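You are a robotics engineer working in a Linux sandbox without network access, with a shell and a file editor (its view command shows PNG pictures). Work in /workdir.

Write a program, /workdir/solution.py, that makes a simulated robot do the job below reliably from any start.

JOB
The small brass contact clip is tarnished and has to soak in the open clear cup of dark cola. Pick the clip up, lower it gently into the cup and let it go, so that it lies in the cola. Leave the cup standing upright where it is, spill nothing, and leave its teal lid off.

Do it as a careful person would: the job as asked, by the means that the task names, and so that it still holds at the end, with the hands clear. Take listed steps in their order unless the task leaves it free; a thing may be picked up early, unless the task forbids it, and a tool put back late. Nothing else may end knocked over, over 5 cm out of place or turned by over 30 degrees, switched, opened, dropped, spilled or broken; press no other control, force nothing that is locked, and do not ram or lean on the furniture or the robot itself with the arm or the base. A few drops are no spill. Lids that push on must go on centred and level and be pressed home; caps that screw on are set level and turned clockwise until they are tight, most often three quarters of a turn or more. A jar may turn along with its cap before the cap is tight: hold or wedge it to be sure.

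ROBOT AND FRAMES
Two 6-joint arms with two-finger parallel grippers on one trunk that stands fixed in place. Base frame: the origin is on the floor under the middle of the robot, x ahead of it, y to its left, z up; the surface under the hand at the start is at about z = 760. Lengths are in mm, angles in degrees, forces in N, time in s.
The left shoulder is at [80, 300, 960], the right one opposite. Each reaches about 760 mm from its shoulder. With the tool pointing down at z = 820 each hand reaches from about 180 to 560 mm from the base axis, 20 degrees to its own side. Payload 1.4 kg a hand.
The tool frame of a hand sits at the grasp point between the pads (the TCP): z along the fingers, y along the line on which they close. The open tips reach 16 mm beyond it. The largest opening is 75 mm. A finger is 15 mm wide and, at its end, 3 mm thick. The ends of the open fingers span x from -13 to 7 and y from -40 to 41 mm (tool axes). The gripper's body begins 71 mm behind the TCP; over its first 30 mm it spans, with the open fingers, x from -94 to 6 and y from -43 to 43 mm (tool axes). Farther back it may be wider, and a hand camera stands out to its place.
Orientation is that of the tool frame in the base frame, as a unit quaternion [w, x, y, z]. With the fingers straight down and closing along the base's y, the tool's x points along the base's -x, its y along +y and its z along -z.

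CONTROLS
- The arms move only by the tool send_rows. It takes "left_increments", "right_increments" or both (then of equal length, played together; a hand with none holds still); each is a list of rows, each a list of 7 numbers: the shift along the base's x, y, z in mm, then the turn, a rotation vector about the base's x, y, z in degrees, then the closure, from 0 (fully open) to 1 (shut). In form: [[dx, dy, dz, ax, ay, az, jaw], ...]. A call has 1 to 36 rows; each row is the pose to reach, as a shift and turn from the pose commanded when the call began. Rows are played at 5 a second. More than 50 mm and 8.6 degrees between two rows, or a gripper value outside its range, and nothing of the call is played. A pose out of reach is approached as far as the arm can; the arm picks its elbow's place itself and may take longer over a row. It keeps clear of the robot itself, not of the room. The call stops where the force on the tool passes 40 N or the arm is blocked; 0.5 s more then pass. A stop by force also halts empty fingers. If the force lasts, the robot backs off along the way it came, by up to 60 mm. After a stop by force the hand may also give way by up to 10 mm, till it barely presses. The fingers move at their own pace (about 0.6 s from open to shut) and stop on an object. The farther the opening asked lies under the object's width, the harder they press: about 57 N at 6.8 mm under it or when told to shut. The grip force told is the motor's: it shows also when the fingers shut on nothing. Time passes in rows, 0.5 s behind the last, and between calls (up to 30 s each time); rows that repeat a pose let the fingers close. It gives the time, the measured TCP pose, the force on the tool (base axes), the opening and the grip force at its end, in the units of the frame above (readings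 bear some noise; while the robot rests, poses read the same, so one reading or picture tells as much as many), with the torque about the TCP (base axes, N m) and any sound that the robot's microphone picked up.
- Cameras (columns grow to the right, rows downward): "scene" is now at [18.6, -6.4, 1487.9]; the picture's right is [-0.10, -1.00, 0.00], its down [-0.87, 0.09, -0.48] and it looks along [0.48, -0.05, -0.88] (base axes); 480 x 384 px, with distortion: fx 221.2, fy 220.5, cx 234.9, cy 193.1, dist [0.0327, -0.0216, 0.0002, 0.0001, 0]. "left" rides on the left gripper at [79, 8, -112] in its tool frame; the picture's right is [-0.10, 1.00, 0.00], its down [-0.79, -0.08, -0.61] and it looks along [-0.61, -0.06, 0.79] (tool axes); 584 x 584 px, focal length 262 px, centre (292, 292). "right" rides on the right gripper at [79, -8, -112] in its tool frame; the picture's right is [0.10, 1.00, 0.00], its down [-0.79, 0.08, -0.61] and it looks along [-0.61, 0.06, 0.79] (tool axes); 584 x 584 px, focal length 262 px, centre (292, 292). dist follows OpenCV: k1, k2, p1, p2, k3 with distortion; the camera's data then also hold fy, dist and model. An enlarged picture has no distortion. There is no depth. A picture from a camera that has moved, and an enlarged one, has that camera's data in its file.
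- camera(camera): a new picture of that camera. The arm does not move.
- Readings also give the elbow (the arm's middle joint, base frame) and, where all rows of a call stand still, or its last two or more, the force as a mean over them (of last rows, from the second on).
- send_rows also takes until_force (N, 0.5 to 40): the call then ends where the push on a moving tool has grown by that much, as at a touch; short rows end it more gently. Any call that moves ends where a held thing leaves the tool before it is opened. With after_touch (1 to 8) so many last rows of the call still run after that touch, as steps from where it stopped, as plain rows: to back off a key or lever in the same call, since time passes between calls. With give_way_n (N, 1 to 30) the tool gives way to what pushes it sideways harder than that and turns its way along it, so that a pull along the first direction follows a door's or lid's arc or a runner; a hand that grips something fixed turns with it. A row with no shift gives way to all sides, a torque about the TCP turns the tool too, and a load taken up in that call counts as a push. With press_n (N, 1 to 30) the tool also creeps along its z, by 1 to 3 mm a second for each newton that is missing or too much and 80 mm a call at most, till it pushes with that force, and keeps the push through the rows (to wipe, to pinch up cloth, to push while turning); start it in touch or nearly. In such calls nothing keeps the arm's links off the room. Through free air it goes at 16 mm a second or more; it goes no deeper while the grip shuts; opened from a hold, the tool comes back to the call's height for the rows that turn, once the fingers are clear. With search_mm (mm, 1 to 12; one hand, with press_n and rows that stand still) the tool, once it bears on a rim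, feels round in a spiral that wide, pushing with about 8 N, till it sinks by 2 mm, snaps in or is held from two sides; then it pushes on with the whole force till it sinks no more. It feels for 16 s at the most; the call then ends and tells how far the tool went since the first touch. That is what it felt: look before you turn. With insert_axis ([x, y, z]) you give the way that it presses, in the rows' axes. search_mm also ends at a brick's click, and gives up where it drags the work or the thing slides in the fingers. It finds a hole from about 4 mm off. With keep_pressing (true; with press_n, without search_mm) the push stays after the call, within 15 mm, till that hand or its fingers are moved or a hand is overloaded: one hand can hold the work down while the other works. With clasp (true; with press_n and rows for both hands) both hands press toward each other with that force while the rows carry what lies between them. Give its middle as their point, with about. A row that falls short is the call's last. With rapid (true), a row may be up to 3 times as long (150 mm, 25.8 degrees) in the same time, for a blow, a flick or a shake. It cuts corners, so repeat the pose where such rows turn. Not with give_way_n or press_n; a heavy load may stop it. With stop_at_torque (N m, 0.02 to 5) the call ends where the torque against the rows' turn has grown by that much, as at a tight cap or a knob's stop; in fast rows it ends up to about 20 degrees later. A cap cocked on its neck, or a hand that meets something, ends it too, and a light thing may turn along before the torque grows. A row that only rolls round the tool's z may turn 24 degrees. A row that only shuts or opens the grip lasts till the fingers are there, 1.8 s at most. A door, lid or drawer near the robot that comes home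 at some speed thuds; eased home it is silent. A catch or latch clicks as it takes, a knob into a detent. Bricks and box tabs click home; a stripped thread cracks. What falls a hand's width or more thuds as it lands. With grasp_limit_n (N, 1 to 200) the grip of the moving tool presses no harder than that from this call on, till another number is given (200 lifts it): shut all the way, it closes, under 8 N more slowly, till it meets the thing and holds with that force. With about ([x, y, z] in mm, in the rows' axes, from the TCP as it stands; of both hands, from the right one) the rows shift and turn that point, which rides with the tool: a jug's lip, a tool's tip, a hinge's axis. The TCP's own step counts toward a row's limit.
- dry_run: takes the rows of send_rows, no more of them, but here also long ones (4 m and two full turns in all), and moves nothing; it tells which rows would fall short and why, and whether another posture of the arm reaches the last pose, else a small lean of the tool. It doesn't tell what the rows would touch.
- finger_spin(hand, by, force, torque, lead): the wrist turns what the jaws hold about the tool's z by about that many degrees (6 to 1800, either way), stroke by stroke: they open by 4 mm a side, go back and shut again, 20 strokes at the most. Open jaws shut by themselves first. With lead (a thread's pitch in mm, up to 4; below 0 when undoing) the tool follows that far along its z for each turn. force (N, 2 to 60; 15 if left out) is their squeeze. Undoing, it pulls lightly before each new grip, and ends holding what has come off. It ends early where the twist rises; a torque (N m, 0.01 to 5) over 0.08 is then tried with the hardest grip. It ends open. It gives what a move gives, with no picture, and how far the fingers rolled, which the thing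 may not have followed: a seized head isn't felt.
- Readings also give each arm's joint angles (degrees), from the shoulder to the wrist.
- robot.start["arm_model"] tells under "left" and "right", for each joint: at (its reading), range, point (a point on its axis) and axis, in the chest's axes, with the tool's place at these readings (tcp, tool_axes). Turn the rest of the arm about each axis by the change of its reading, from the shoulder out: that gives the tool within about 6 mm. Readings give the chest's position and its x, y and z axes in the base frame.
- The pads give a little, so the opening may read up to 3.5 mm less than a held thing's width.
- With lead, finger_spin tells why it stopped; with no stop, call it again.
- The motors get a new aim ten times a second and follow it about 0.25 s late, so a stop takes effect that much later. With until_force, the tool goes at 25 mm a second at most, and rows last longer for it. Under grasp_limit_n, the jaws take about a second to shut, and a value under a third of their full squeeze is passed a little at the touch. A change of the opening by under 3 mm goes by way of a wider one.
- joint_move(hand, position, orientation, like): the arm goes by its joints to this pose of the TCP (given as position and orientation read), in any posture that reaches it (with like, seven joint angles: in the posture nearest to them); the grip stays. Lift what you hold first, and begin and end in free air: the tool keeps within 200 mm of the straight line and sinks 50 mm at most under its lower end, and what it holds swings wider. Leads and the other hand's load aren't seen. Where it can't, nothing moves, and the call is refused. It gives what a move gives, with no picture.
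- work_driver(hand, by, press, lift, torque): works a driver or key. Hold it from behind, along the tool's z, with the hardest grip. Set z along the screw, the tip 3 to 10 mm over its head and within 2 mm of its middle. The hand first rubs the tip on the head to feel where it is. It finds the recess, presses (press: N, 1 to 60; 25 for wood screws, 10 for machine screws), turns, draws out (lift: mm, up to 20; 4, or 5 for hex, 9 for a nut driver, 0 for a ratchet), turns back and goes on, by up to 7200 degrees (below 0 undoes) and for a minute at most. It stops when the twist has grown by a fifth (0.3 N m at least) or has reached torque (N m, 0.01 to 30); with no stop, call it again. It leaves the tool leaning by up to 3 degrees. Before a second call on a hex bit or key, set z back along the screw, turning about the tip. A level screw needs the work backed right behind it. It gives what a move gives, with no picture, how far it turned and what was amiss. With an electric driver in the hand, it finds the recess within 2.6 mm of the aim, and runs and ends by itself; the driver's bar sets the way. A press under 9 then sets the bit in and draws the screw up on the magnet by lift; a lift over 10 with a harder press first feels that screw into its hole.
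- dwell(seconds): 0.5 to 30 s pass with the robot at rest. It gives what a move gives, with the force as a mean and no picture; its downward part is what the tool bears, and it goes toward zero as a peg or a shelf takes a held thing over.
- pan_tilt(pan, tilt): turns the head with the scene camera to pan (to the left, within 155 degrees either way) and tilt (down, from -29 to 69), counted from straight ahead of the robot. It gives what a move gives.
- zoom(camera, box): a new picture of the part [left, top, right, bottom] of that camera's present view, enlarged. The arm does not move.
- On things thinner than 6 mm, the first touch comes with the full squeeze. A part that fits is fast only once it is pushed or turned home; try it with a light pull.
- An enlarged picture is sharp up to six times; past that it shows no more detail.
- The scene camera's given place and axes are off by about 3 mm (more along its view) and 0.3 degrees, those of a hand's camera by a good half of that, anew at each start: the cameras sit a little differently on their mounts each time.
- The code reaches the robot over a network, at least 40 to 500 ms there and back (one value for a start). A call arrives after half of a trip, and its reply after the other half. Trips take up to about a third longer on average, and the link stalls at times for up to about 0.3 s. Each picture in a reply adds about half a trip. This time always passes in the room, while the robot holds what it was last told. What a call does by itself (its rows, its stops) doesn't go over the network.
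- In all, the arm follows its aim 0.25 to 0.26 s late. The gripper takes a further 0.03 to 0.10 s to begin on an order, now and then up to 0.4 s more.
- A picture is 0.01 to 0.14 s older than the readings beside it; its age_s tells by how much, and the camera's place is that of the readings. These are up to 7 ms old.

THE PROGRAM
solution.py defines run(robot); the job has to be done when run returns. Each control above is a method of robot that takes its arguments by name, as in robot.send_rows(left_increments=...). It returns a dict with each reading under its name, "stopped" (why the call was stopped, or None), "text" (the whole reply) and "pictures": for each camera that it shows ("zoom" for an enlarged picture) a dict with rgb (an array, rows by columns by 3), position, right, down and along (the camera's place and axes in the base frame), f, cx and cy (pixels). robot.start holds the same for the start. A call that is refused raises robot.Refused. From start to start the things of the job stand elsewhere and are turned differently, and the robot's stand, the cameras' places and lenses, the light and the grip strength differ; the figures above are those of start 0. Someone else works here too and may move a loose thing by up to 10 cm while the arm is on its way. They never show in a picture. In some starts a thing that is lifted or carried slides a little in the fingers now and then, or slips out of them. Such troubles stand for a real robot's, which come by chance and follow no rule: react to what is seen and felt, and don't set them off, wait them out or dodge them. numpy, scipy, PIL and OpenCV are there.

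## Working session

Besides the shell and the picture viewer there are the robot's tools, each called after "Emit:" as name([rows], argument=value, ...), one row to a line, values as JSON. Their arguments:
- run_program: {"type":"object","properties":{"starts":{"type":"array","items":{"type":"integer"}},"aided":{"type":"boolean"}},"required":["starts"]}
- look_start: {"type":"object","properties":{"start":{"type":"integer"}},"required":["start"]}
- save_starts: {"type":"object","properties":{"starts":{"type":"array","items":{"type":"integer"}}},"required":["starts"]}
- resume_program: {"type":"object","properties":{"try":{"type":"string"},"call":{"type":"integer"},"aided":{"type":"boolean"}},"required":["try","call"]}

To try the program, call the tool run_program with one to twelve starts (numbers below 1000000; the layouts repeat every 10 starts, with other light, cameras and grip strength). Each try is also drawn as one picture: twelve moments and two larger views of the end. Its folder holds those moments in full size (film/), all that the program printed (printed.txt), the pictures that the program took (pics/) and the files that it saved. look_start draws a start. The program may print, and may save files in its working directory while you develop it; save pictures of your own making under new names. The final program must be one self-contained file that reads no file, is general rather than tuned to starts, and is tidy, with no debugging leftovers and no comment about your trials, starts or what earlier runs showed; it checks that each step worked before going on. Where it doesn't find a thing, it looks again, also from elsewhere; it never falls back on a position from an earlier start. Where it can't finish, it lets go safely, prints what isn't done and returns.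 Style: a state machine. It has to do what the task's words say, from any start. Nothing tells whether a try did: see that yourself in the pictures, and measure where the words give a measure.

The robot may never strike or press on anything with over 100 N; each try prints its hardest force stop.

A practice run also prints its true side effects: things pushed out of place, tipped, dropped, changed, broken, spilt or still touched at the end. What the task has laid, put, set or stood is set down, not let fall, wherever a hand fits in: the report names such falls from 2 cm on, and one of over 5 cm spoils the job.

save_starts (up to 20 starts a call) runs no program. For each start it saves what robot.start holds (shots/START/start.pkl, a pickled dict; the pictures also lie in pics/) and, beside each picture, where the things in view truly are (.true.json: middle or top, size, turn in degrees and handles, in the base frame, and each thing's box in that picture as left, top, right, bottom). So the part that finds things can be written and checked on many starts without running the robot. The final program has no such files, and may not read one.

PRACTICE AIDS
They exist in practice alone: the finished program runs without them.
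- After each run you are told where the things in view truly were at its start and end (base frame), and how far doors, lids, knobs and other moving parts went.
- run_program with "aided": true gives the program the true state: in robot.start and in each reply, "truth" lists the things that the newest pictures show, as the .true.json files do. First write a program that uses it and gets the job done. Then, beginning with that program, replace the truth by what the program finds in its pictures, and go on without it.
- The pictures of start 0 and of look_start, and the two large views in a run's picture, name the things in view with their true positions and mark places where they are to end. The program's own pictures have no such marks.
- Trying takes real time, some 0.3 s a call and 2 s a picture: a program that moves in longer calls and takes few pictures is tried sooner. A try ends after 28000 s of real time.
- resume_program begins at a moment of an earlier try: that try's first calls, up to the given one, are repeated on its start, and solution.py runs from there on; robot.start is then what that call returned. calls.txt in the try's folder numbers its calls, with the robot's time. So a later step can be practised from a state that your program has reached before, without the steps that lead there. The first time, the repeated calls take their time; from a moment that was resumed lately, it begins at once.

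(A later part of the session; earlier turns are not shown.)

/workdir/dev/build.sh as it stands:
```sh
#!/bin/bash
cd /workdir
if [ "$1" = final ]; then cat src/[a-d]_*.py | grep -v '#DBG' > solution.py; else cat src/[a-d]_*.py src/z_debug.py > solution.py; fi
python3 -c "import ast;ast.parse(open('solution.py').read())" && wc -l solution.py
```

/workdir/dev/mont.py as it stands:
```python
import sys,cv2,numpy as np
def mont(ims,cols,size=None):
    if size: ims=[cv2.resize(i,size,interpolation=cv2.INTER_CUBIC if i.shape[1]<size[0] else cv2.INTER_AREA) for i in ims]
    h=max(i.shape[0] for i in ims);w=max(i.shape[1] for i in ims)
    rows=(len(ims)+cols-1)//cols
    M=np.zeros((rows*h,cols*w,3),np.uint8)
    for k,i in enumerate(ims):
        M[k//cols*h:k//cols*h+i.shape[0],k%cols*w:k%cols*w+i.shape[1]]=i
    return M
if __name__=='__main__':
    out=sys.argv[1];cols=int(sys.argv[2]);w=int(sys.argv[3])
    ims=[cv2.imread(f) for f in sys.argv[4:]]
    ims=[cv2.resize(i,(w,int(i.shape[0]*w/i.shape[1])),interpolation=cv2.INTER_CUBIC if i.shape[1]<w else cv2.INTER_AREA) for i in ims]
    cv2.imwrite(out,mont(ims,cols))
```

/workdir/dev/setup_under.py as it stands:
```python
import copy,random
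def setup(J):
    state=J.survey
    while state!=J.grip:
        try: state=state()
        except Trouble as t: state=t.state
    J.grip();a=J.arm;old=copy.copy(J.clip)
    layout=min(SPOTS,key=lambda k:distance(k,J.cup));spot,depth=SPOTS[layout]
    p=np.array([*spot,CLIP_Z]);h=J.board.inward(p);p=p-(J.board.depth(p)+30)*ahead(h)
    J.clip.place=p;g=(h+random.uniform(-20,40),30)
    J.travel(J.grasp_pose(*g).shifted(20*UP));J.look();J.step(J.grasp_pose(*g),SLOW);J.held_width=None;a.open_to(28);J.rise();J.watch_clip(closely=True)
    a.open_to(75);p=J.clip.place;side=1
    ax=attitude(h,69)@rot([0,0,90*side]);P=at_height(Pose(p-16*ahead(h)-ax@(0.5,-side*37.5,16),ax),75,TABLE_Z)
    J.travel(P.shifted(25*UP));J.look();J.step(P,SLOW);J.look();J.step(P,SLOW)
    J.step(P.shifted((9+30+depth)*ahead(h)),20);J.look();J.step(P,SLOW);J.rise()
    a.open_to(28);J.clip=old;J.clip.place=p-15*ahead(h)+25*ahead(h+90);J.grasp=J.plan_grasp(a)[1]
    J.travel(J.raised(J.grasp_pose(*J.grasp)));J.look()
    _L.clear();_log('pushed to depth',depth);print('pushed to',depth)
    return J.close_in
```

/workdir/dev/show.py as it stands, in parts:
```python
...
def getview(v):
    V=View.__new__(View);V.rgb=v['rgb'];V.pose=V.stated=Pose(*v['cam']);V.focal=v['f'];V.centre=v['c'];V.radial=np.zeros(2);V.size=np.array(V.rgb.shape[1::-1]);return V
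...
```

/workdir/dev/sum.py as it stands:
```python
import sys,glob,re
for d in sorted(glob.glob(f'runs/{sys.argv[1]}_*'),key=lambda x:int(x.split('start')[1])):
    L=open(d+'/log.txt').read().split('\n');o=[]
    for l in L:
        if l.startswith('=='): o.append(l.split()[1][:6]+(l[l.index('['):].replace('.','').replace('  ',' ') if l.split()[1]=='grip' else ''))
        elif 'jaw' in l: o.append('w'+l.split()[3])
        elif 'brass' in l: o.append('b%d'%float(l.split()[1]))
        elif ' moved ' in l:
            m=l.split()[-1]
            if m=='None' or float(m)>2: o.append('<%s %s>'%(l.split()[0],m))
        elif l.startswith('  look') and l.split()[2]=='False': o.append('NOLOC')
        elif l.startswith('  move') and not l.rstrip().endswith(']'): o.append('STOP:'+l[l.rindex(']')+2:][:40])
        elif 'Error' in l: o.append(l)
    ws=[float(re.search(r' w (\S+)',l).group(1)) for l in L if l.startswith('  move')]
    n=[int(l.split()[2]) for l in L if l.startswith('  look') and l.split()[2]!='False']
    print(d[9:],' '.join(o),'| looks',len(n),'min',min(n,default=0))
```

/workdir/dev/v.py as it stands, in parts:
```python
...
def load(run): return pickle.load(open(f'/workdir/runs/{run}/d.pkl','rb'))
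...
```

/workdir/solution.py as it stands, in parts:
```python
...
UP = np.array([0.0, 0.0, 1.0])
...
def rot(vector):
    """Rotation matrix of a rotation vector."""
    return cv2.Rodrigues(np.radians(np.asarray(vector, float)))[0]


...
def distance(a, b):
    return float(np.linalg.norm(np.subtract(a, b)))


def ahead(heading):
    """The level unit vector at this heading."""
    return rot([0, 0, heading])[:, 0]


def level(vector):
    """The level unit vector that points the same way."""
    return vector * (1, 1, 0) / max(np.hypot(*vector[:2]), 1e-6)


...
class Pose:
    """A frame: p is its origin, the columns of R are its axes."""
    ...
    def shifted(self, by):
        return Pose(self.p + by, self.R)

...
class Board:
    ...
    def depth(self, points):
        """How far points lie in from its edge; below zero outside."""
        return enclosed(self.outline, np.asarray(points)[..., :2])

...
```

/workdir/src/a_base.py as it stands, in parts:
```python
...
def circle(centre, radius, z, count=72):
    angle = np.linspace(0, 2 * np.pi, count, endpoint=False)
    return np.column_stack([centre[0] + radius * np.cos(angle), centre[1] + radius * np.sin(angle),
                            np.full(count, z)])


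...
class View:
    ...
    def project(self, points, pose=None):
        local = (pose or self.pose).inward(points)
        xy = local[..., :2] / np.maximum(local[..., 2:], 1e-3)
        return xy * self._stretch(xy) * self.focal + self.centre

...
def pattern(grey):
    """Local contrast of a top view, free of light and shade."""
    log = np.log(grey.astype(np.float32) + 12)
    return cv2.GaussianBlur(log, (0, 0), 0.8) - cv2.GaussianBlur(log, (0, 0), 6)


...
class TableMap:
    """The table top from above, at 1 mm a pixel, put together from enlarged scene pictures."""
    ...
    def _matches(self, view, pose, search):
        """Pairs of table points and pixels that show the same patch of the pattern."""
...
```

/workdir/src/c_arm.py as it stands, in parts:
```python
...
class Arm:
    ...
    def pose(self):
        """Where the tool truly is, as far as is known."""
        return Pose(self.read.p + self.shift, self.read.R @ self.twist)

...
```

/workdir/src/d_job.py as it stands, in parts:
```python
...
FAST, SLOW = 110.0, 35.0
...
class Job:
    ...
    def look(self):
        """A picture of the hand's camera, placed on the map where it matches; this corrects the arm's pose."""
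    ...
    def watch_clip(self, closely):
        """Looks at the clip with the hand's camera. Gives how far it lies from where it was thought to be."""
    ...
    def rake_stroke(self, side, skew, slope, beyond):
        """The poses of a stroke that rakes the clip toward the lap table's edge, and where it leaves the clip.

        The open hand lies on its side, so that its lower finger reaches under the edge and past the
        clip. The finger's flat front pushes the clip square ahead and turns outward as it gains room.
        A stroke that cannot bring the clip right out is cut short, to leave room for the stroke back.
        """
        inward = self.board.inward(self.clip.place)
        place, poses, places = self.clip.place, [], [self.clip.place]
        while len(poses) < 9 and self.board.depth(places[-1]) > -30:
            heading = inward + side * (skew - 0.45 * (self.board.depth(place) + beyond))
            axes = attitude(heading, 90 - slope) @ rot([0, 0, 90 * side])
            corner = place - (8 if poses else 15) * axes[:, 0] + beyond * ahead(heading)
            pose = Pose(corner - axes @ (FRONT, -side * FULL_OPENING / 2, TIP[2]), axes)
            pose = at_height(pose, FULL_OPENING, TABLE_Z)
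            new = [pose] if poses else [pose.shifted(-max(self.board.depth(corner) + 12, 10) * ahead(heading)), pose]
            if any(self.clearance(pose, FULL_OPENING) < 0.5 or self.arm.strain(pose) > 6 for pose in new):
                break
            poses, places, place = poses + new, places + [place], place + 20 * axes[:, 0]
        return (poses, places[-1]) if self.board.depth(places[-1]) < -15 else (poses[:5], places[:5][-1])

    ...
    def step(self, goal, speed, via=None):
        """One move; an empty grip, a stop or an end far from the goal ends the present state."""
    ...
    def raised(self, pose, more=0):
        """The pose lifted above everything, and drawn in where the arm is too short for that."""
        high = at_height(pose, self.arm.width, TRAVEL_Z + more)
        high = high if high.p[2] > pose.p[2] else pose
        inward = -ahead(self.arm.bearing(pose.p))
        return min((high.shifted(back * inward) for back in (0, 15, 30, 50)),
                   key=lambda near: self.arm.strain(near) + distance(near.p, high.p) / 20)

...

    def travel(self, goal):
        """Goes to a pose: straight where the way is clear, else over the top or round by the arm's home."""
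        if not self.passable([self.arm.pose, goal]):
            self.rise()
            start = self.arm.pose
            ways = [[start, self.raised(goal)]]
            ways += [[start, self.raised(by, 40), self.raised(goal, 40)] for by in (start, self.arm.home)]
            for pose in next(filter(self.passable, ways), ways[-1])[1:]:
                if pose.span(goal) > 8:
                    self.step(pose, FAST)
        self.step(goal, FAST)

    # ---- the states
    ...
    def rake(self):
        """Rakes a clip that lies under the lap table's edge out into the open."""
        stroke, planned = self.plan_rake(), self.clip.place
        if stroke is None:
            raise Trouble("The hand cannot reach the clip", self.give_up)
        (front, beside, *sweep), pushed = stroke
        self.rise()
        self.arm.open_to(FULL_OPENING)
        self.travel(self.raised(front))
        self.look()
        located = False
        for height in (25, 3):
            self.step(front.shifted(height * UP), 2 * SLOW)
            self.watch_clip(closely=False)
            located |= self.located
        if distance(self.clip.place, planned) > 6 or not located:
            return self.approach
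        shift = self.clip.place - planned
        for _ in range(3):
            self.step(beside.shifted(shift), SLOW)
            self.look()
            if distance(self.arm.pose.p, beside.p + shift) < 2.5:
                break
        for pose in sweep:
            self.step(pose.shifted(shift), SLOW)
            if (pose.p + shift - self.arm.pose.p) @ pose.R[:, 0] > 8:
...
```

```bash
cd /workdir && python3 - <<'EOF'
import sys,pickle,cv2,numpy as np
sys.path.insert(0,'dev')
from show import *
D=pickle.load(open('runs/022_start320/views.pkl','rb'))
M=TableMap();M.grey=D['grey'];M.pattern=pattern(M.grey)
ims=[]
for i in (17,18,19):
    V=getview(D['views'][i]);im=V.rgb[...,::-1].copy()
    for s in (40,16,8,3):
        p,u=M._matches(V,V.pose,s)
        print(i,s,len(p))
        if s==16:
            for a,b in zip(u,V.project(p)): cv2.line(im,tuple(a.round().astype(int)),tuple(b.round().astype(int)),(0,0,255),1);cv2.circle(im,tuple(a.round().astype(int)),2,(0,255,255),-1)
    ims.append(cv2.resize(im,(480,480)))
    print(V.pose.p.round())
g=cv2.cvtColor(D['grey'][200:680,600:1080][::-1,::-1].copy(),cv2.COLOR_GRAY2BGR);ims.append(g)
cv2.imwrite('dev/m1.png',mont(ims,2))
EOF
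```

```text
17 40 48
17 16 36
17 8 17
17 3 0
[490. 230. 953.]
18 40 49
18 16 26
18 8 23
18 3 12
[491. 234. 855.]
19 40 50
19 16 26
19 8 22
19 3 7
[489. 234. 834.]
```

View /workdir/dev/m1.png

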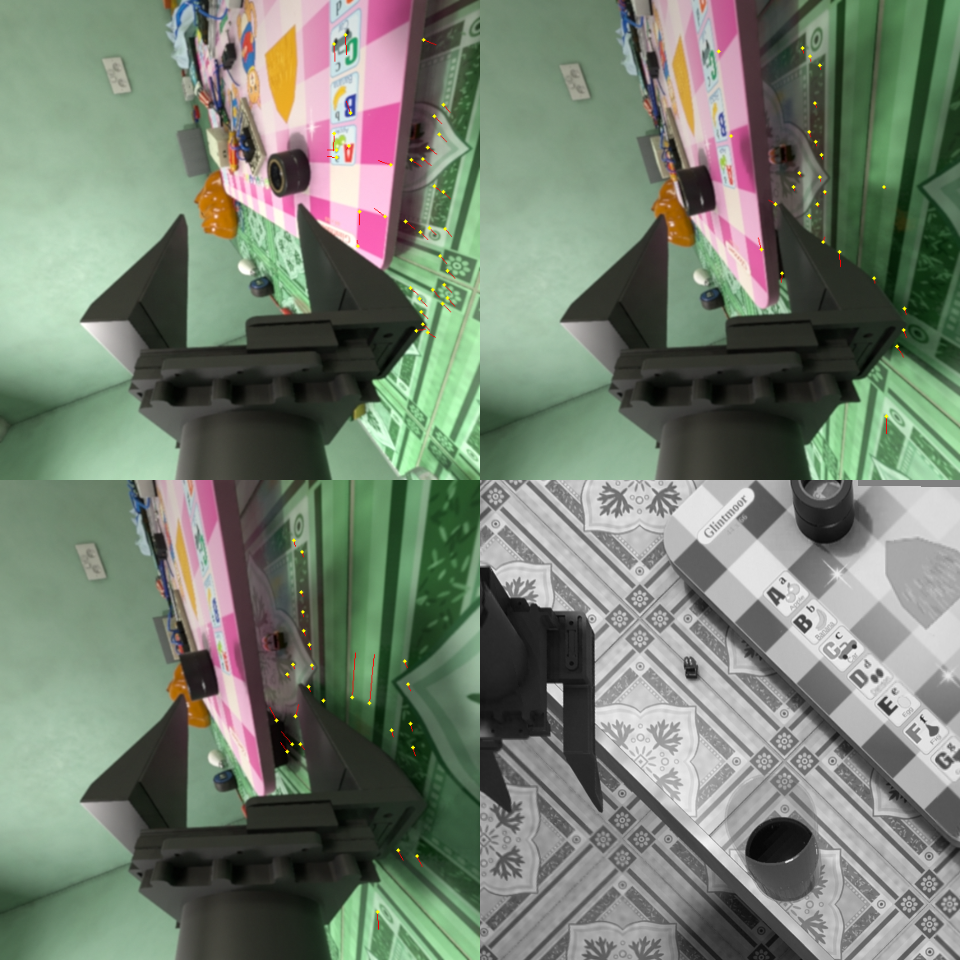

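```bash
cd /workdir && python3 - <<'EOF'
p='src/d_job.py'; s=open(p).read()
old='''        self.travel(self.raised(front))
        self.look()
        located = False
        for height in (25, 3):
            self.step(front.shifted(height * UP), 2 * SLOW)
            self.watch_clip(closely=False)
            located |= self.located
'''
new='''        # The hand on its side sees little of the table, so it first looks with its fingers nodded down.
        nod = rot(25 * level(np.cross(UP, front.R[:, 2])))
        self.travel(self.raised(Pose(front.p, nod @ front.R)))
        self.look()
        located = self.located
        for height in (25, 3):
            self.travel(front.shifted(height * UP), 2 * SLOW)
            self.watch_clip(closely=False)
            located |= self.located
'''
assert old in s; s=s.replace(old,new)
s=s.replace("    def travel(self, goal):","    def travel(self, goal, speed=FAST):")
old='''                    self.step(pose, FAST)
        self.step(goal, FAST)
'''
assert old in s; s=s.replace(old,'''                    self.step(pose, FAST)
        self.step(goal, speed)
''')
open(p,'w').write(s)
EOF
dev/build.sh && cat dev/setup_under.py >> solution.py && echo "SPOTS={(359,62):((560,110),22),(398,121):((600,150),18),(450,174):((650,200),8),(357,37):((600,150),10)}" >> solution.py
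```

```text
1248 solution.py
```

Emit:
run_program(starts=[320,331,334,337])

```text
start 320: the program ran to its end; ended at 190 s after 157 calls; force stops 0; side effects: none; picture: runs/023_start320/film.png
truly, at the start (base frame, mm): brass contact clip middle [599.0, 216.0, 765.0], turned 88.0 degrees; drinking cup middle [398.0, 121.0, 804.0], turned -64.0 degrees; triple socket middle [595.0, -177.0, 808.0], turned -17.0 degrees; socket lead middle [672.0, -286.0, 811.0]; cup lid middle [262.0, -78.0, 767.0], turned -45.0 degrees; socket lead middle [689.0, -255.0, 814.0]; switch module middle [705.0, -336.0, 811.0], turned -14.0 degrees; jumper wire middle [717.0, -366.0, 824.0]; switch plate middle [730.0, -343.0, 803.0], turned -14.0 degrees; socket module middle [728.0, -198.0, 805.0], turned -40.0 degrees; twin socket module middle [743.0, -346.0, 812.0], turned -14.0 degrees; wire offcut middle [782.0, -250.0, 798.0]; insulating tape roll middle [722.0, 77.0, 821.0], turned -5.0 degrees; insulating tape roll middle [722.0, 77.0, 804.0], turned -45.0 degrees; lap table middle [778.0, -141.0, 778.0], turned -45.0 degrees; nipper pliers middle [828.0, -249.0, 809.0], turned -33.0 degrees
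truly, at the end (base frame, mm): drinking cup middle [398.0, 121.0, 804.0], turned -64.0 degrees; triple socket middle [595.0, -177.0, 808.0], turned -17.0 degrees; socket lead middle [672.0, -286.0, 811.0]; cup lid middle [262.0, -78.0, 767.0], turned -45.0 degrees; socket lead middle [689.0, -255.0, 814.0]; switch module middle [705.0, -336.0, 811.0], turned -14.0 degrees; jumper wire middle [717.0, -366.0, 824.0]; jumper wire middle [729.0, -350.0, 825.0]; switch plate middle [730.0, -343.0, 803.0], turned -14.0 degrees; socket module middle [728.0, -198.0, 805.0], turned -40.0 degrees; twin socket module middle [743.0, -346.0, 812.0], turned -14.0 degrees; insulating tape roll middle [722.0, 77.0, 821.0], turned -5.0 degrees; insulating tape roll middle [722.0, 77.0, 804.0], turned -45.0 degrees; wire offcut middle [782.0, -250.0, 798.0]; lap table middle [778.0, -141.0, 778.0], turned -45.0 degrees; nipper pliers middle [828.0, -249.0, 809.0], turned -33.0 degrees
truly, parts that move: folding leg turns from 0 (shut) to 100 (open) degrees: 0 at the start, 0 to 0 on the way, 0 at the end
pushed to 18
Done: the clip was let go in the cola and the cup stands where it stood.

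start 331: the program ran to its end; ended at 241 s after 153 calls; force stops 0; side effects: none; picture: runs/023_start331/film.png
truly, at the start (base frame, mm): drinking cup middle [357.0, 37.0, 804.0], turned -94.0 degrees; triple socket middle [595.0, -177.0, 808.0], turned -17.0 degrees; socket lead middle [672.0, -286.0, 811.0]; cup lid middle [262.0, -78.0, 767.0], turned -45.0 degrees; socket lead middle [689.0, -255.0, 814.0]; switch module middle [705.0, -336.0, 811.0], turned -14.0 degrees; switch plate middle [730.0, -343.0, 803.0], turned -14.0 degrees; twin socket module middle [743.0, -346.0, 812.0], turned -14.0 degrees; socket module middle [728.0, -198.0, 805.0], turned -40.0 degrees; insulating tape roll middle [722.0, 77.0, 821.0], turned -5.0 degrees; wire offcut middle [782.0, -250.0, 798.0]; insulating tape roll middle [722.0, 77.0, 804.0], turned -45.0 degrees; lap table middle [778.0, -141.0, 778.0], turned -45.0 degrees; nipper pliers middle [828.0, -249.0, 809.0], turned -33.0 degrees; silver-side wire tail middle [769.0, -70.0, 823.0]
truly, at the end (base frame, mm): drinking cup middle [357.0, 37.0, 804.0], turned -94.0 degrees; triple socket middle [595.0, -177.0, 808.0], turned -17.0 degrees; socket lead middle [672.0, -286.0, 811.0]; cup lid middle [262.0, -78.0, 767.0], turned -45.0 degrees; socket lead middle [689.0, -255.0, 814.0]; switch module middle [705.0, -336.0, 811.0], turned -14.0 degrees; switch plate middle [730.0, -343.0, 803.0], turned -14.0 degrees; socket module middle [728.0, -198.0, 805.0], turned -40.0 degrees; twin socket module middle [743.0, -346.0, 812.0], turned -14.0 degrees; insulating tape roll middle [722.0, 77.0, 821.0], turned -5.0 degrees; wire offcut middle [782.0, -250.0, 798.0]; insulating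 tape roll middle [722.0, 77.0, 804.0], turned -45.0 degrees; lap table middle [778.0, -141.0, 778.0], turned -45.0 degrees; nipper pliers middle [828.0, -249.0, 809.0], turned -33.0 degrees; silver-side wire tail middle [769.0, -70.0, 823.0]
truly, parts that move: folding leg turns from 0 (shut) to 100 (open) degrees: 0 at the start, 0 to 0 on the way, 0 at the end
pushed to 10
Done: the clip was let go in the cola and the cup stands where it stood.

start 334: the program ran to its end; ended at 211 s after 133 calls; force stops 0; side effects: none; picture: runs/023_start334/film.png
truly, at the start (base frame, mm): brass contact clip middle [660.0, 284.0, 765.0], turned -74.0 degrees; drinking cup middle [450.0, 174.0, 804.0], turned -2.0 degrees; cup lid middle [332.0, -7.0, 767.0], turned -45.0 degrees; triple socket middle [665.0, -106.0, 808.0], turned -17.0 degrees; socket lead middle [743.0, -215.0, 811.0]; switch module middle [776.0, -266.0, 811.0], turned -14.0 degrees; socket lead middle [760.0, -184.0, 814.0]; jumper wire middle [788.0, -295.0, 824.0]; jumper wire middle [799.0, -280.0, 825.0]; switch plate middle [800.0, -272.0, 803.0], turned -14.0 degrees; long screw middle [782.0, -151.0, 798.0], turned -51.0 degrees; twin socket module middle [813.0, -275.0, 812.0], turned -14.0 degrees; insulating tape roll middle [793.0, 147.0, 821.0], turned -5.0 degrees; insulating tape roll middle [792.0, 148.0, 804.0], turned -45.0 degrees; socket module middle [798.0, -127.0, 805.0], turned -40.0 degrees
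truly, at the end (base frame, mm): drinking cup middle [450.0, 174.0, 804.0], turned -2.0 degrees; cup lid middle [332.0, -7.0, 767.0], turned -45.0 degrees; triple socket middle [665.0, -106.0, 808.0], turned -17.0 degrees; socket lead middle [743.0, -215.0, 811.0]; switch module middle [776.0, -266.0, 811.0], turned -14.0 degrees; socket lead middle [760.0, -184.0, 814.0]; jumper wire middle [788.0, -295.0, 824.0]; jumper wire middle [799.0, -280.0, 825.0]; switch plate middle [800.0, -272.0, 803.0], turned -14.0 degrees; twin socket module middle [813.0, -275.0, 812.0], turned -14.0 degrees; insulating tape roll middle [793.0, 147.0, 821.0], turned -5.0 degrees; insulating tape roll middle [792.0, 148.0, 804.0], turned -45.0 degrees; socket module middle [798.0, -127.0, 805.0], turned -40.0 degrees
truly, parts that move: folding leg turns from 0 (shut) to 100 (open) degrees: 0 at the start, 0 to 0 on the way, 0 at the end
pushed to 8
Done: the clip was let go in the cola and the cup stands where it stood.

start 337: the program ran to its end; ended at 210 s after 132 calls; force stops 0; side effects: none; picture: runs/023_start337/film.png
truly, at the start (base frame, mm): drinking cup middle [359.0, 62.0, 804.0], turned 24.0 degrees; triple socket middle [595.0, -177.0, 808.0], turned -17.0 degrees; socket lead middle [672.0, -286.0, 811.0]; cup lid middle [262.0, -78.0, 767.0], turned -45.0 degrees; socket lead middle [689.0, -255.0, 814.0]; switch module middle [705.0, -336.0, 811.0], turned -14.0 degrees; switch plate middle [730.0, -343.0, 803.0], turned -14.0 degrees; socket module middle [728.0, -198.0, 805.0], turned -40.0 degrees; twin socket module middle [743.0, -346.0, 812.0], turned -14.0 degrees; wire offcut middle [782.0, -250.0, 798.0]; insulating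 tape roll middle [722.0, 77.0, 821.0], turned -5.0 degrees; insulating tape roll middle [722.0, 77.0, 804.0], turned -45.0 degrees; lap table middle [778.0, -141.0, 778.0], turned -45.0 degrees; nipper pliers middle [828.0, -249.0, 809.0], turned -33.0 degrees; silver-side wire tail middle [769.0, -70.0, 823.0]
truly, at the end (base frame, mm): drinking cup middle [359.0, 62.0, 804.0], turned 24.0 degrees; triple socket middle [595.0, -177.0, 808.0], turned -17.0 degrees; socket lead middle [672.0, -286.0, 811.0]; cup lid middle [262.0, -78.0, 767.0], turned -45.0 degrees; socket lead middle [689.0, -255.0, 814.0]; switch module middle [705.0, -336.0, 811.0], turned -14.0 degrees; switch plate middle [730.0, -343.0, 803.0], turned -14.0 degrees; socket module middle [728.0, -198.0, 805.0], turned -40.0 degrees; twin socket module middle [743.0, -346.0, 812.0], turned -14.0 degrees; wire offcut middle [782.0, -250.0, 798.0]; insulating tape roll middle [722.0, 77.0, 821.0], turned -5.0 degrees; insulating tape roll middle [722.0, 77.0, 804.0], turned -45.0 degrees; lap table middle [778.0, -141.0, 778.0], turned -45.0 degrees; nipper pliers middle [828.0, -249.0, 809.0], turned -33.0 degrees; wire scrap middle [754.0, -513.0, 762.0]
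truly, parts that move: folding leg turns from 0 (shut) to 100 (open) degrees: 0 at the start, 0 to 0.1 on the way, 0.1 at the end
pushed to 22
The clip is not where it was; next: search.
Done: the clip was let go in the cola and the cup stands where it stood.
```

```bash
cd /workdir && python3 dev/sum.py 023 | cut -c1-400; grep -A22 '== rake' runs/023_start337/log.txt | cut -c1-130
```

```text
start320 close_ <clip 58.7> close_ rake w74.5 NOLOC <clip 7.2> NOLOC approa rake w74.5 NOLOC NOLOC NOLOC approa <clip 4.3> close_ stradd grip[-78 25] w11.2 b109 carry lower releas w16.2 b0 withdr check | looks 15 min 41
start331 close_ <clip 59.1> close_ rake w74.6 <clip 2.7> <clip 8.1> approa close_ stradd grip[-4 30] w13.5 b157 carry lower releas w18.4 b0 withdr check | looks 20 min 24
start334 close_ <clip 56.4> close_ rake w74.8 NOLOC NOLOC <clip 15.3> approa <clip 9.5> close_ stradd <clip 8.5> close_ <clip 9.7> close_ stradd grip[-82 20] w11.2 b128 carry lower releas w16.0 b0 withdr check | looks 20 min 26
start337 close_ search choose approa rake w74.5 NOLOC <clip 13.3> approa close_ <clip 2.5> stradd grip[-74 35] w11.0 b93 carry lower releas w16.2 b0 withdr check | looks 19 min 28
== rake None
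    rakeplan (8, array([468.5,  42.5]), -20) depth 20.7
  move t 106.1 tip [553.  153.4 887.3] err [-0.8  0.2 -1. ] 0.3 w 27.6 F [ 0.7  0.5 -2.7] 
  jaw 75.0 -> 74.5 G 0.0 
  move t 112.7 tip [580.7 127.8 911.1] err [2.7 0.1 1. ] 0.7 w 74.5 F [1.  0.  1.7] 
  look 17 59 shift [  3.3  -7.8 -16.3] [-5.6  0.  -3.4] tip [586.6 123.5 908.8]
  move t 116.7 tip [582.6 124.8 822.5] err [0.  0.1 7.5] 0.8 w 74.4 F [-2.9 -0.1  5.2] 
  look 18 31 shift [ 16.2 -11.3 -12.4] [-3.9 -2.  -5.1] tip [596.  121.9 833.4]
    clip [577.3  94.2] 248 fit 0.9 moved 1.0
  move t 119.4 tip [596.  121.9 922.5] err [-2.9  0.5 -7.5] 1.2 w 74.5 F [ 0.   0.  -2.5] 
  move t 121.5 tip [582.6 124.8 920.2] err [ 1.1 -1.1  2.5] 0.8 w 74.5 F [ 1.1 -0.9 -1.5] 
  move t 124.5 tip [582.6 124.8 800.5] err [-1.3  0.4 -0.5] 0.5 w 74.5 F [-5.1 -0.8  2.5] 
  look 19 37 shift [ 13.9 -12.  -13.5] [-3.8 -1.3 -5.3] tip [579.  124.5 798.9]
    clip [577.2  94.1] 244 fit 0.7 moved 0.1
  move t 132.4 tip [609.3  83.1 797.5] err [1.3 0.  0.9] 0.6 w 74.5 F [-5.   0.8  2.4] 
  look 20 False shift [ 13.9 -12.  -13.5] [-3.8 -1.3 -5.3] tip [610.6  82.8 798.3]
  move t 139.9 tip [585.7  68.  797.5] err [4.3 2.4 2.4] 1.4 w 74.4 F [ 6.3  0.5 -3. ] 
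  move t 141.9 tip [567.6  57.1 797.5] err [2.8 0.5 1.5] 1.2 w 74.4 F [ 3.8  0.8 -1.9] 
  move t 143.9 tip [549.   46.8 797.5] err [0.5 0.2 0.9] 0.1 w 74.4 F [ 4.8  0.4 -1.8] 
  move t 145.8 tip [529.7  37.2 797.5] err [1.2 0.3 0.9] 0.1 w 74.4 F [ 4.2  0.1 -2.1] 
  move t 147.8 tip [509.8  28.6 797.5] err [-3.6 -2.4  0.4] 0.9 w 74.5 F [ 0.5 -0.8  0.1] 
  move t 149.8 tip [489.2  21.  797.5] err [4.7 1.9 0.4] 1.5 w 74.4 F [ 3.3  1.1 -0.2] 
  move t 151.8 tip [497.3  49.5 798.1] err [-8.  -4.9 -0.8] 2.5 w 74.4 F [-0.7 -2.4 -1.9] 
```

```bash
cd /workdir && python3 - <<'EOF'
p='src/d_job.py'; s=open(p).read()
old=s[s.index("        # The hand on its side sees little"):s.index("        shift = self.clip.place - planned")]
new='''        # The hand on its side sees little of the table, so it first looks with its fingers nodded down.
        nodded = Pose(front.p, rot(25 * level(np.cross(UP, front.R[:, 2]))) @ front.R)
        located = False
        for pose in (self.raised(nodded), front.shifted(48 * UP)):
            self.travel(pose)
            self.look()
            located |= self.located
        self.step(front.shifted(3 * UP), SLOW)
        self.watch_clip(closely=False)
        if distance(self.clip.place, planned) > 6 or not (located or self.located):
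            return self.approach
'''
s=s.replace(old,new)
s=s.replace("    def travel(self, goal, speed=FAST):","    def travel(self, goal):").replace('''                    self.step(pose, FAST)
        self.step(goal, speed)
''','''                    self.step(pose, FAST)
        self.step(goal, FAST)
''')
s=s.replace("-max(self.board.depth(corner) + 12, 10) * ahead(heading)","-max(self.board.depth(corner) + 15, 10) * ahead(heading)")
open(p,'w').write(s)
EOF
dev/build.sh && cat dev/setup_under.py >> solution.py && echo "SPOTS={(359,62):((560,110),22),(398,121):((600,150),15),(450,174):((665,215),10)}" >> solution.py
```

```text
1248 solution.py
```

Emit:
run_program(starts=[337,340,344])

```text
start 337: the program ran to its end; ended at 196 s after 122 calls; force stops 0; side effects: none; picture: runs/024_start337/film.png
truly, at the start (base frame, mm): drinking cup middle [359.0, 62.0, 804.0], turned 24.0 degrees; triple socket middle [595.0, -177.0, 808.0], turned -17.0 degrees; socket lead middle [672.0, -286.0, 811.0]; cup lid middle [262.0, -78.0, 767.0], turned -45.0 degrees; socket lead middle [689.0, -255.0, 814.0]; switch module middle [705.0, -336.0, 811.0], turned -14.0 degrees; switch plate middle [730.0, -343.0, 803.0], turned -14.0 degrees; socket module middle [728.0, -198.0, 805.0], turned -40.0 degrees; twin socket module middle [743.0, -346.0, 812.0], turned -14.0 degrees; wire offcut middle [782.0, -250.0, 798.0]; insulating tape roll middle [722.0, 77.0, 821.0], turned -5.0 degrees; insulating tape roll middle [722.0, 77.0, 804.0], turned -45.0 degrees; lap table middle [778.0, -141.0, 778.0], turned -45.0 degrees; nipper pliers middle [828.0, -249.0, 809.0], turned -33.0 degrees; silver-side wire tail middle [769.0, -70.0, 823.0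]
truly, at the end (base frame, mm): drinking cup middle [359.0, 62.0, 804.0], turned 24.0 degrees; triple socket middle [595.0, -177.0, 808.0], turned -17.0 degrees; socket lead middle [672.0, -286.0, 811.0]; cup lid middle [262.0, -78.0, 767.0], turned -45.0 degrees; socket lead middle [689.0, -255.0, 814.0]; switch module middle [705.0, -336.0, 811.0], turned -14.0 degrees; switch plate middle [730.0, -343.0, 803.0], turned -14.0 degrees; socket module middle [728.0, -198.0, 805.0], turned -40.0 degrees; twin socket module middle [743.0, -346.0, 812.0], turned -14.0 degrees; wire offcut middle [782.0, -250.0, 798.0]; insulating tape roll middle [722.0, 77.0, 821.0], turned -5.0 degrees; insulating tape roll middle [722.0, 77.0, 804.0], turned -45.0 degrees; lap table middle [778.0, -141.0, 778.0], turned -45.0 degrees; nipper pliers middle [828.0, -249.0, 809.0], turned -33.0 degrees; wire scrap middle [754.0, -513.0, 762.0]
truly, parts that move: folding leg turns from 0 (shut) to 100 (open) degrees: 0 at the start, 0 to 0 on the way, 0 at the end
pushed to 22
The clip is not where it was; next: search.
Done: the clip was let go in the cola and the cup stands where it stood.

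start 340: the program ran to its end; ended at 216 s after 163 calls; force stops 0; side effects: none; picture: runs/024_start340/film.png
truly, at the start (base frame, mm): brass contact clip middle [599.0, 216.0, 765.0], turned 88.0 degrees; drinking cup middle [398.0, 121.0, 804.0], turned -64.0 degrees; triple socket middle [595.0, -177.0, 808.0], turned -17.0 degrees; socket lead middle [672.0, -286.0, 811.0]; cup lid middle [262.0, -78.0, 767.0], turned -45.0 degrees; socket lead middle [689.0, -255.0, 814.0]; switch module middle [705.0, -336.0, 811.0], turned -14.0 degrees; jumper wire middle [717.0, -366.0, 824.0]; jumper wire middle [729.0, -350.0, 825.0]; switch plate middle [730.0, -343.0, 803.0], turned -14.0 degrees; socket module middle [728.0, -198.0, 805.0], turned -40.0 degrees; twin socket module middle [743.0, -346.0, 812.0], turned -14.0 degrees; insulating tape roll middle [722.0, 77.0, 821.0], turned -5.0 degrees; wire offcut middle [782.0, -250.0, 798.0]; insulating tape roll middle [722.0, 77.0, 804.0], turned -45.0 degrees; lap table middle [778.0, -141.0, 778.0], turned -45.0 degrees
truly, at the end (base frame, mm): drinking cup middle [398.0, 121.0, 804.0], turned -64.0 degrees; triple socket middle [595.0, -177.0, 808.0], turned -17.0 degrees; socket lead middle [672.0, -286.0, 811.0]; cup lid middle [262.0, -78.0, 767.0], turned -45.0 degrees; socket lead middle [689.0, -255.0, 814.0]; switch module middle [705.0, -336.0, 811.0], turned -14.0 degrees; jumper wire middle [717.0, -366.0, 824.0]; jumper wire middle [729.0, -350.0, 825.0]; switch plate middle [730.0, -343.0, 803.0], turned -14.0 degrees; socket module middle [728.0, -198.0, 805.0], turned -40.0 degrees; twin socket module middle [743.0, -346.0, 812.0], turned -14.0 degrees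; wire offcut middle [782.0, -250.0, 798.0]; insulating tape roll middle [722.0, 77.0, 821.0], turned -5.0 degrees; insulating tape roll middle [722.0, 77.0, 804.0], turned -45.0 degrees; lap table middle [778.0, -141.0, 778.0], turned -45.0 degrees; nipper pliers middle [828.0, -249.0, 809.0], turned -33.0 degrees
truly, parts that move: folding leg turns from 0 (shut) to 100 (open) degrees: 0 at the start, 0 to 0 on the way, 0 at the end
pushed to 15
The clip is not where it was; next: search.
The arm stopped (held back); next: search.
Done: the clip was let go in the cola and the cup stands where it stood.

start 344: the program ran to its end; ended at 243 s after 171 calls; force stops 0; side effects: none; picture: runs/024_start344/film.png
truly, at the start (base frame, mm): brass contact clip middle [660.0, 284.0, 765.0], turned -74.0 degrees; drinking cup middle [450.0, 174.0, 804.0], turned -2.0 degrees; cup lid middle [332.0, -7.0, 767.0], turned -45.0 degrees; triple socket middle [665.0, -106.0, 808.0], turned -17.0 degrees; socket lead middle [743.0, -215.0, 811.0]; switch module middle [776.0, -266.0, 811.0], turned -14.0 degrees; socket lead middle [760.0, -184.0, 814.0]; jumper wire middle [788.0, -295.0, 824.0]; jumper wire middle [799.0, -280.0, 825.0]; switch plate middle [800.0, -272.0, 803.0], turned -14.0 degrees; long screw middle [782.0, -151.0, 798.0], turned -51.0 degrees; twin socket module middle [813.0, -275.0, 812.0], turned -14.0 degrees; insulating tape roll middle [793.0, 147.0, 821.0], turned -5.0 degrees; insulating tape roll middle [792.0, 148.0, 804.0], turned -45.0 degrees; socket module middle [798.0, -127.0, 805.0], turned -40.0 degrees
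truly, at the end (base frame, mm): drinking cup middle [450.0, 174.0, 804.0], turned -2.0 degrees; cup lid middle [332.0, -7.0, 767.0], turned -45.0 degrees; triple socket middle [665.0, -106.0, 808.0], turned -17.0 degrees; socket lead middle [743.0, -215.0, 811.0]; switch module middle [776.0, -266.0, 811.0], turned -14.0 degrees; socket lead middle [760.0, -184.0, 814.0]; jumper wire middle [788.0, -295.0, 824.0]; jumper wire middle [799.0, -280.0, 825.0]; switch plate middle [800.0, -272.0, 803.0], turned -14.0 degrees; twin socket module middle [813.0, -275.0, 812.0], turned -14.0 degrees; insulating tape roll middle [793.0, 147.0, 821.0], turned -5.0 degrees; insulating tape roll middle [792.0, 148.0, 804.0], turned -45.0 degrees; socket module middle [798.0, -127.0, 805.0], turned -40.0 degrees
truly, parts that move: folding leg turns from 0 (shut) to 100 (open) degrees: 0 at the start, 0 to 0 on the way, 0 at the end
pushed to 10
Done: the clip was let go in the cola and the cup stands where it stood.
```

```bash
cd /workdir && python3 dev/sum.py 024 | cut -c1-400; grep -A26 -m1 '== rake' runs/024_start340/log.txt | cut -c1-125
```

```text
start337 close_ search choose approa rake w75.0 NOLOC <clip 11.0> approa close_ stradd grip[8 5] w13.5 b57 carry lower releas w17.7 b0 withdr check | looks 19 min 24
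start340 close_ search choose approa rake w75.1 NOLOC NOLOC NOLOC search choose approa close_ stradd grip[-78 10] w11.3 b146 carry lower releas w16.1 b0 withdr check | looks 22 min 25
start344 close_ <clip 62.1> close_ rake w74.6 <clip 8.7> approa close_ stradd NOLOC grip[-12 50] w10.9 NOLOC b78 carry lower releas w15.2 b0 withdr check | looks 16 min 24
== rake None
    rakeplan (7, array([519.7,  94.5]), -25) depth 13.9
  move t 103.2 tip [645.1 238.4 887.3] err [-0.9 -0.1 -3.1] 0.6 w 28.3 F [ 0.4 -0.1 -2.4] 
  jaw 75.0 -> 75.1 G 0.1 
  move t 109.4 tip [619.9 163.1 911.3] err [-0.2 -0.3  2.8] 0.8 w 75.1 F [12.3  1.   1.4] 
  look 18 63 shift [5.4 3.  0.5] [-0.6  0.1 -0.7] tip [621.  165.6 913.2]
  move t 115.7 tip [621.6 159.9 845.5] err [ 1.   0.1 -1.9] 0.7 w 75.1 F [ 0.6 -0.2  1.5] 
  look 19 29 shift [4.7 0.3 0.7] [-0.5  0.4 -0.9] tip [621.7 157.5 843.4]
  move t 122.2 tip [621.6 159.9 800.5] err [-0.7  0.6  1.2] 0.5 w 75.1 F [-4.3 -0.4  2.8] 
  look 20 25 shift [3.9 0.4 0.8] [-0.1  0.1 -0.7] tip [620.3 160.5 801.9]
    clip [611.8 131.5] 236 fit 0.3 moved 0.5
  move t 128.9 tip [643.1 118.4 797.5] err [0.6 1.9 2.3] 1.1 w 75.1 F [-7.2  2.   3.8] 
  look 21 False shift [3.9 0.4 0.8] [-0.1  0.1 -0.7] tip [643.7 120.1 799.8]
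  move t 135.2 tip [643.1 118.4 797.5] err [ 1.  -1.9  1.9] 0.2 w 75.0 F [-4.4  2.   1.9] 
  look 22 False shift [3.9 0.4 0.8] [-0.1  0.1 -0.7] tip [644.1 116.4 799.3]
  move t 141.6 tip [643.1 118.4 797.5] err [1.4 0.8 2.1] 0.3 w 75.0 F [-1.4  0.6  2.6] 
  look 23 False shift [3.9 0.4 0.8] [-0.1  0.1 -0.7] tip [644.5 119.2 799.5]
  move t 148.1 tip [618.5 104.6 797.5] err [3.6 1.1 2.5] 1.4 w 75.0 F [ 5.   0.6 -1. ] 
  move t 149.9 tip [599.5  94.8 797.5] err [5.4 4.  2.4] 1.4 w 75.0 F [ 4.9  1.  -1.3] 
  move t 151.8 tip [579.9  85.8 797.5] err [3.  2.5 2.2] 0.9 w 75.0 F [4.6 2.5 0.3] 
  move t 153.6 tip [559.6  77.8 797.5] err [3.7 0.7 2. ] 0.9 w 74.8 F [6.3 1.8 1.2] 
  move t 155.4 tip [538.5  71.  797.5] err [ 0.2 -1.1  1.9] 0.7 w 74.8 F [ 3.   1.1 -0.1] 
  move t 157.3 tip [544.1  96.3 799.4] err [-12.8 -15.4  -0.5] 3.3 w 74.7 F [-4.  -2.7  4.4] 
== search None
  move t 159.5 tip [531.3  80.9 921.7] err [ -8.7   7.6 -16.9] 4.7 w 75.1 F [-0.2 -0.5 -2.2] 
  look 24 44 shift [ 4.3 -0.4  1.1] [-0.8  0.4 -0.8] tip [522.9  88.5 904.6]
== choose_arm None
```

```bash
cd /workdir && dev/build.sh final && awk 'length>120{print FILENAME": "FNR": "length}' solution.py; grep -n -i -E 'dbg|debug|pickle|open\(|todo|trial|truth|start [0-9]' solution.py; python3 -m pyflakes solution.py 2>&1 | head; python3 -m pycodestyle --max-line-length=120 solution.py 2>&1 | head; python3 - <<'EOF'
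import ast,re,collections
src=open('solution.py').read();t=ast.parse(src)
words=collections.Counter(re.findall(r'[A-Za-z_]\w*',src))
for n in ast.walk(t):
    if isinstance(n,(ast.FunctionDef,ast.ClassDef)) and words[n.name]<2: print('unused def',n.name)
    if isinstance(n,ast.Name) and isinstance(n.ctx,ast.Store) and words[n.id]<2: print('unused name',n.id)
    if isinstance(n,ast.Attribute) and isinstance(n.ctx,ast.Store) and words[n.attr]<2: print('unused attr',n.attr)
print('triple blanks',len(re.findall(r'\n\n\n\n',src)),'trailing ws',len(re.findall(r' \n',src)),repr(src[-60:]))
EOF
sed -n '/# ---- the states/,$p' solution.py | sed -n '1,125p'
```

```text
1200 solution.py
solution.py: 347: 121
python3.13: No module named pyflakes
python3.13: No module named pycodestyle
unused def __mul__
triple blanks 0 trailing ws 0 'ef run(robot):\n    job = Job(robot)\n    job.run(job.survey)\n'
    # ---- the states

    def survey(self):
        """Maps the table and finds the lap table, the cup and the clip with the head camera."""
        self.robot.pan_tilt(pan=0, tilt=57)
        self.robot.dwell(seconds=0.5)
        tiles = self.scene_tiles()
        for tile in tiles:
            self.map.add(tile)
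        self.board = find_board([self.scene] + tiles)
        return self.choose_arm if self.spot(tiles) else self.search

    def search(self):
        """Looks for what is missing: from where the hand is, with the head, then from other places."""
        last = self.clip and self.clip.place
        self.rise()
        self.clip = self.clip and find_clip(self.look(), self.board, last)
        if self.clip and self.cup is not None:
            return self.choose_arm
        self.travel(self.raised(self.arm.home))
        if self.spot(self.scene_tiles()):
            return self.choose_arm
        for pose in self.peek_poses(last) if self.board and last is not None else ():
            self.travel(self.raised(pose))
            self.look()
            self.travel(pose)
            self.clip = find_clip(self.look(), self.board)
            if self.clip:
                return self.choose_arm
        for self.arm in self.arms:
            outward = np.sign(self.arm.home.p[1])
            for x, y, heading in ((420, 200, -10), (560, 260, -20), (470, 60, -35), (330, 0, -50)):
                self.travel(tip_at([x, outward * y, TRAVEL_Z + 30], attitude(outward * heading, 40)))
                view = self.look()
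                self.clip = self.clip or find_clip(view, self.board)
                self.cup = find_cup(view, self.board) if self.cup is None else self.cup
                if self.clip and self.cup is not None:
                    return self.choose_arm
            self.travel(self.raised(self.arm.home))
        raise Trouble(f"The {'cup' if self.clip else 'clip'} is not to be seen", self.give_up)

    def choose_arm(self):
        """Takes the arm that reaches both the clip and the cup best."""
        def cost(arm):
            return (self.plan_grasp(arm)[0] + arm.strain(self.dip_pose(arm, DIP_DEPTH))
                    + distance(arm.tip, self.clip.place) / 100)

        arm = min(self.arms, key=cost)
        if arm is not self.arm:
            self.travel(self.raised(self.arm.home))
            self.arm = arm
        return self.approach

    def approach(self):
        """Brings the open hand high over the clip and looks at it from there."""
        _, self.grasp = self.plan_grasp(self.arm)
        if self.grasp is None:
            return self.rake
        self.arm.jaw = 1 - GRASP_OPENING / FULL_OPENING
        self.travel(self.raised(self.grasp_pose(*self.grasp)))
        moved = self.watch_clip(closely=True)
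        if not self.located:
            raise Trouble("The hand's picture does not match the table", self.search)
        return self.approach if moved > 25 else self.close_in

    def rake(self):
        """Rakes a clip that lies under the lap table's edge out into the open."""
        stroke, planned = self.plan_rake(), self.clip.place
        if stroke is None:
            raise Trouble("The hand cannot reach the clip", self.give_up)
        (front, beside, *sweep), pushed = stroke
        self.rise()
        self.arm.open_to(FULL_OPENING)
        # The hand on its side sees little of the table, so it first looks with its fingers nodded down.
        nodded = Pose(front.p, rot(25 * level(np.cross(UP, front.R[:, 2]))) @ front.R)
        located = False
        for pose in (self.raised(nodded), front.shifted(48 * UP)):
            self.travel(pose)
            self.look()
            located |= self.located
        self.step(front.shifted(3 * UP), SLOW)
        self.watch_clip(closely=False)
        if distance(self.clip.place, planned) > 6 or not (located or self.located):
            return self.approach
        shift = self.clip.place - planned
        for _ in range(3):
            self.step(beside.shifted(shift), SLOW)
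            self.look()
            if distance(self.arm.pose.p, beside.p + shift) < 2.5:
                break
        for pose in sweep:
            self.step(pose.shifted(shift), SLOW)
            if (pose.p + shift - self.arm.pose.p) @ pose.R[:, 0] > 8:
                print("The raking finger is held back; it will keep farther from the hinge.")
                self.board.hinge_inset -= 4
                break
        pose = self.arm.pose
        self.step(pose.shifted(-10 * pose.R[:, 0] - 25 * level(pose.R[:, 2])), SLOW)
        self.clip.place = pushed + shift
        self.watch_clip(closely=True)
        self.rise()
        return self.approach

    def close_in(self):
        """Comes down to just over the clip, following it by eye."""
        _, self.grasp = self.plan_grasp(self.arm)
        if self.grasp is None:
            return self.rake
        height = 55
        for _ in range(6):
            self.travel(self.grasp_pose(*self.grasp).shifted(height * UP))
            if self.watch_clip(closely=False) > 6:
                return self.close_in
            miss = (self.grasp_pose(*self.grasp).p - self.arm.pose.p)[:2]
            if height < 30 and self.located and np.linalg.norm(miss) < 3:
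                return self.straddle
            height = 20
        return self.approach

    def straddle(self):
        """Sets the fingertips down on both sides of the clip, always from above; aims lower where they stay high."""
        lower_by = 0.5
        for _ in range(5):
            goal = self.grasp_pose(*self.grasp).shifted(-lower_by * UP)
            self.step(goal, SLOW, via=goal.shifted(12 * UP) if self.arm.pose.p[2] < goal.p[2] + 12 else None)
```

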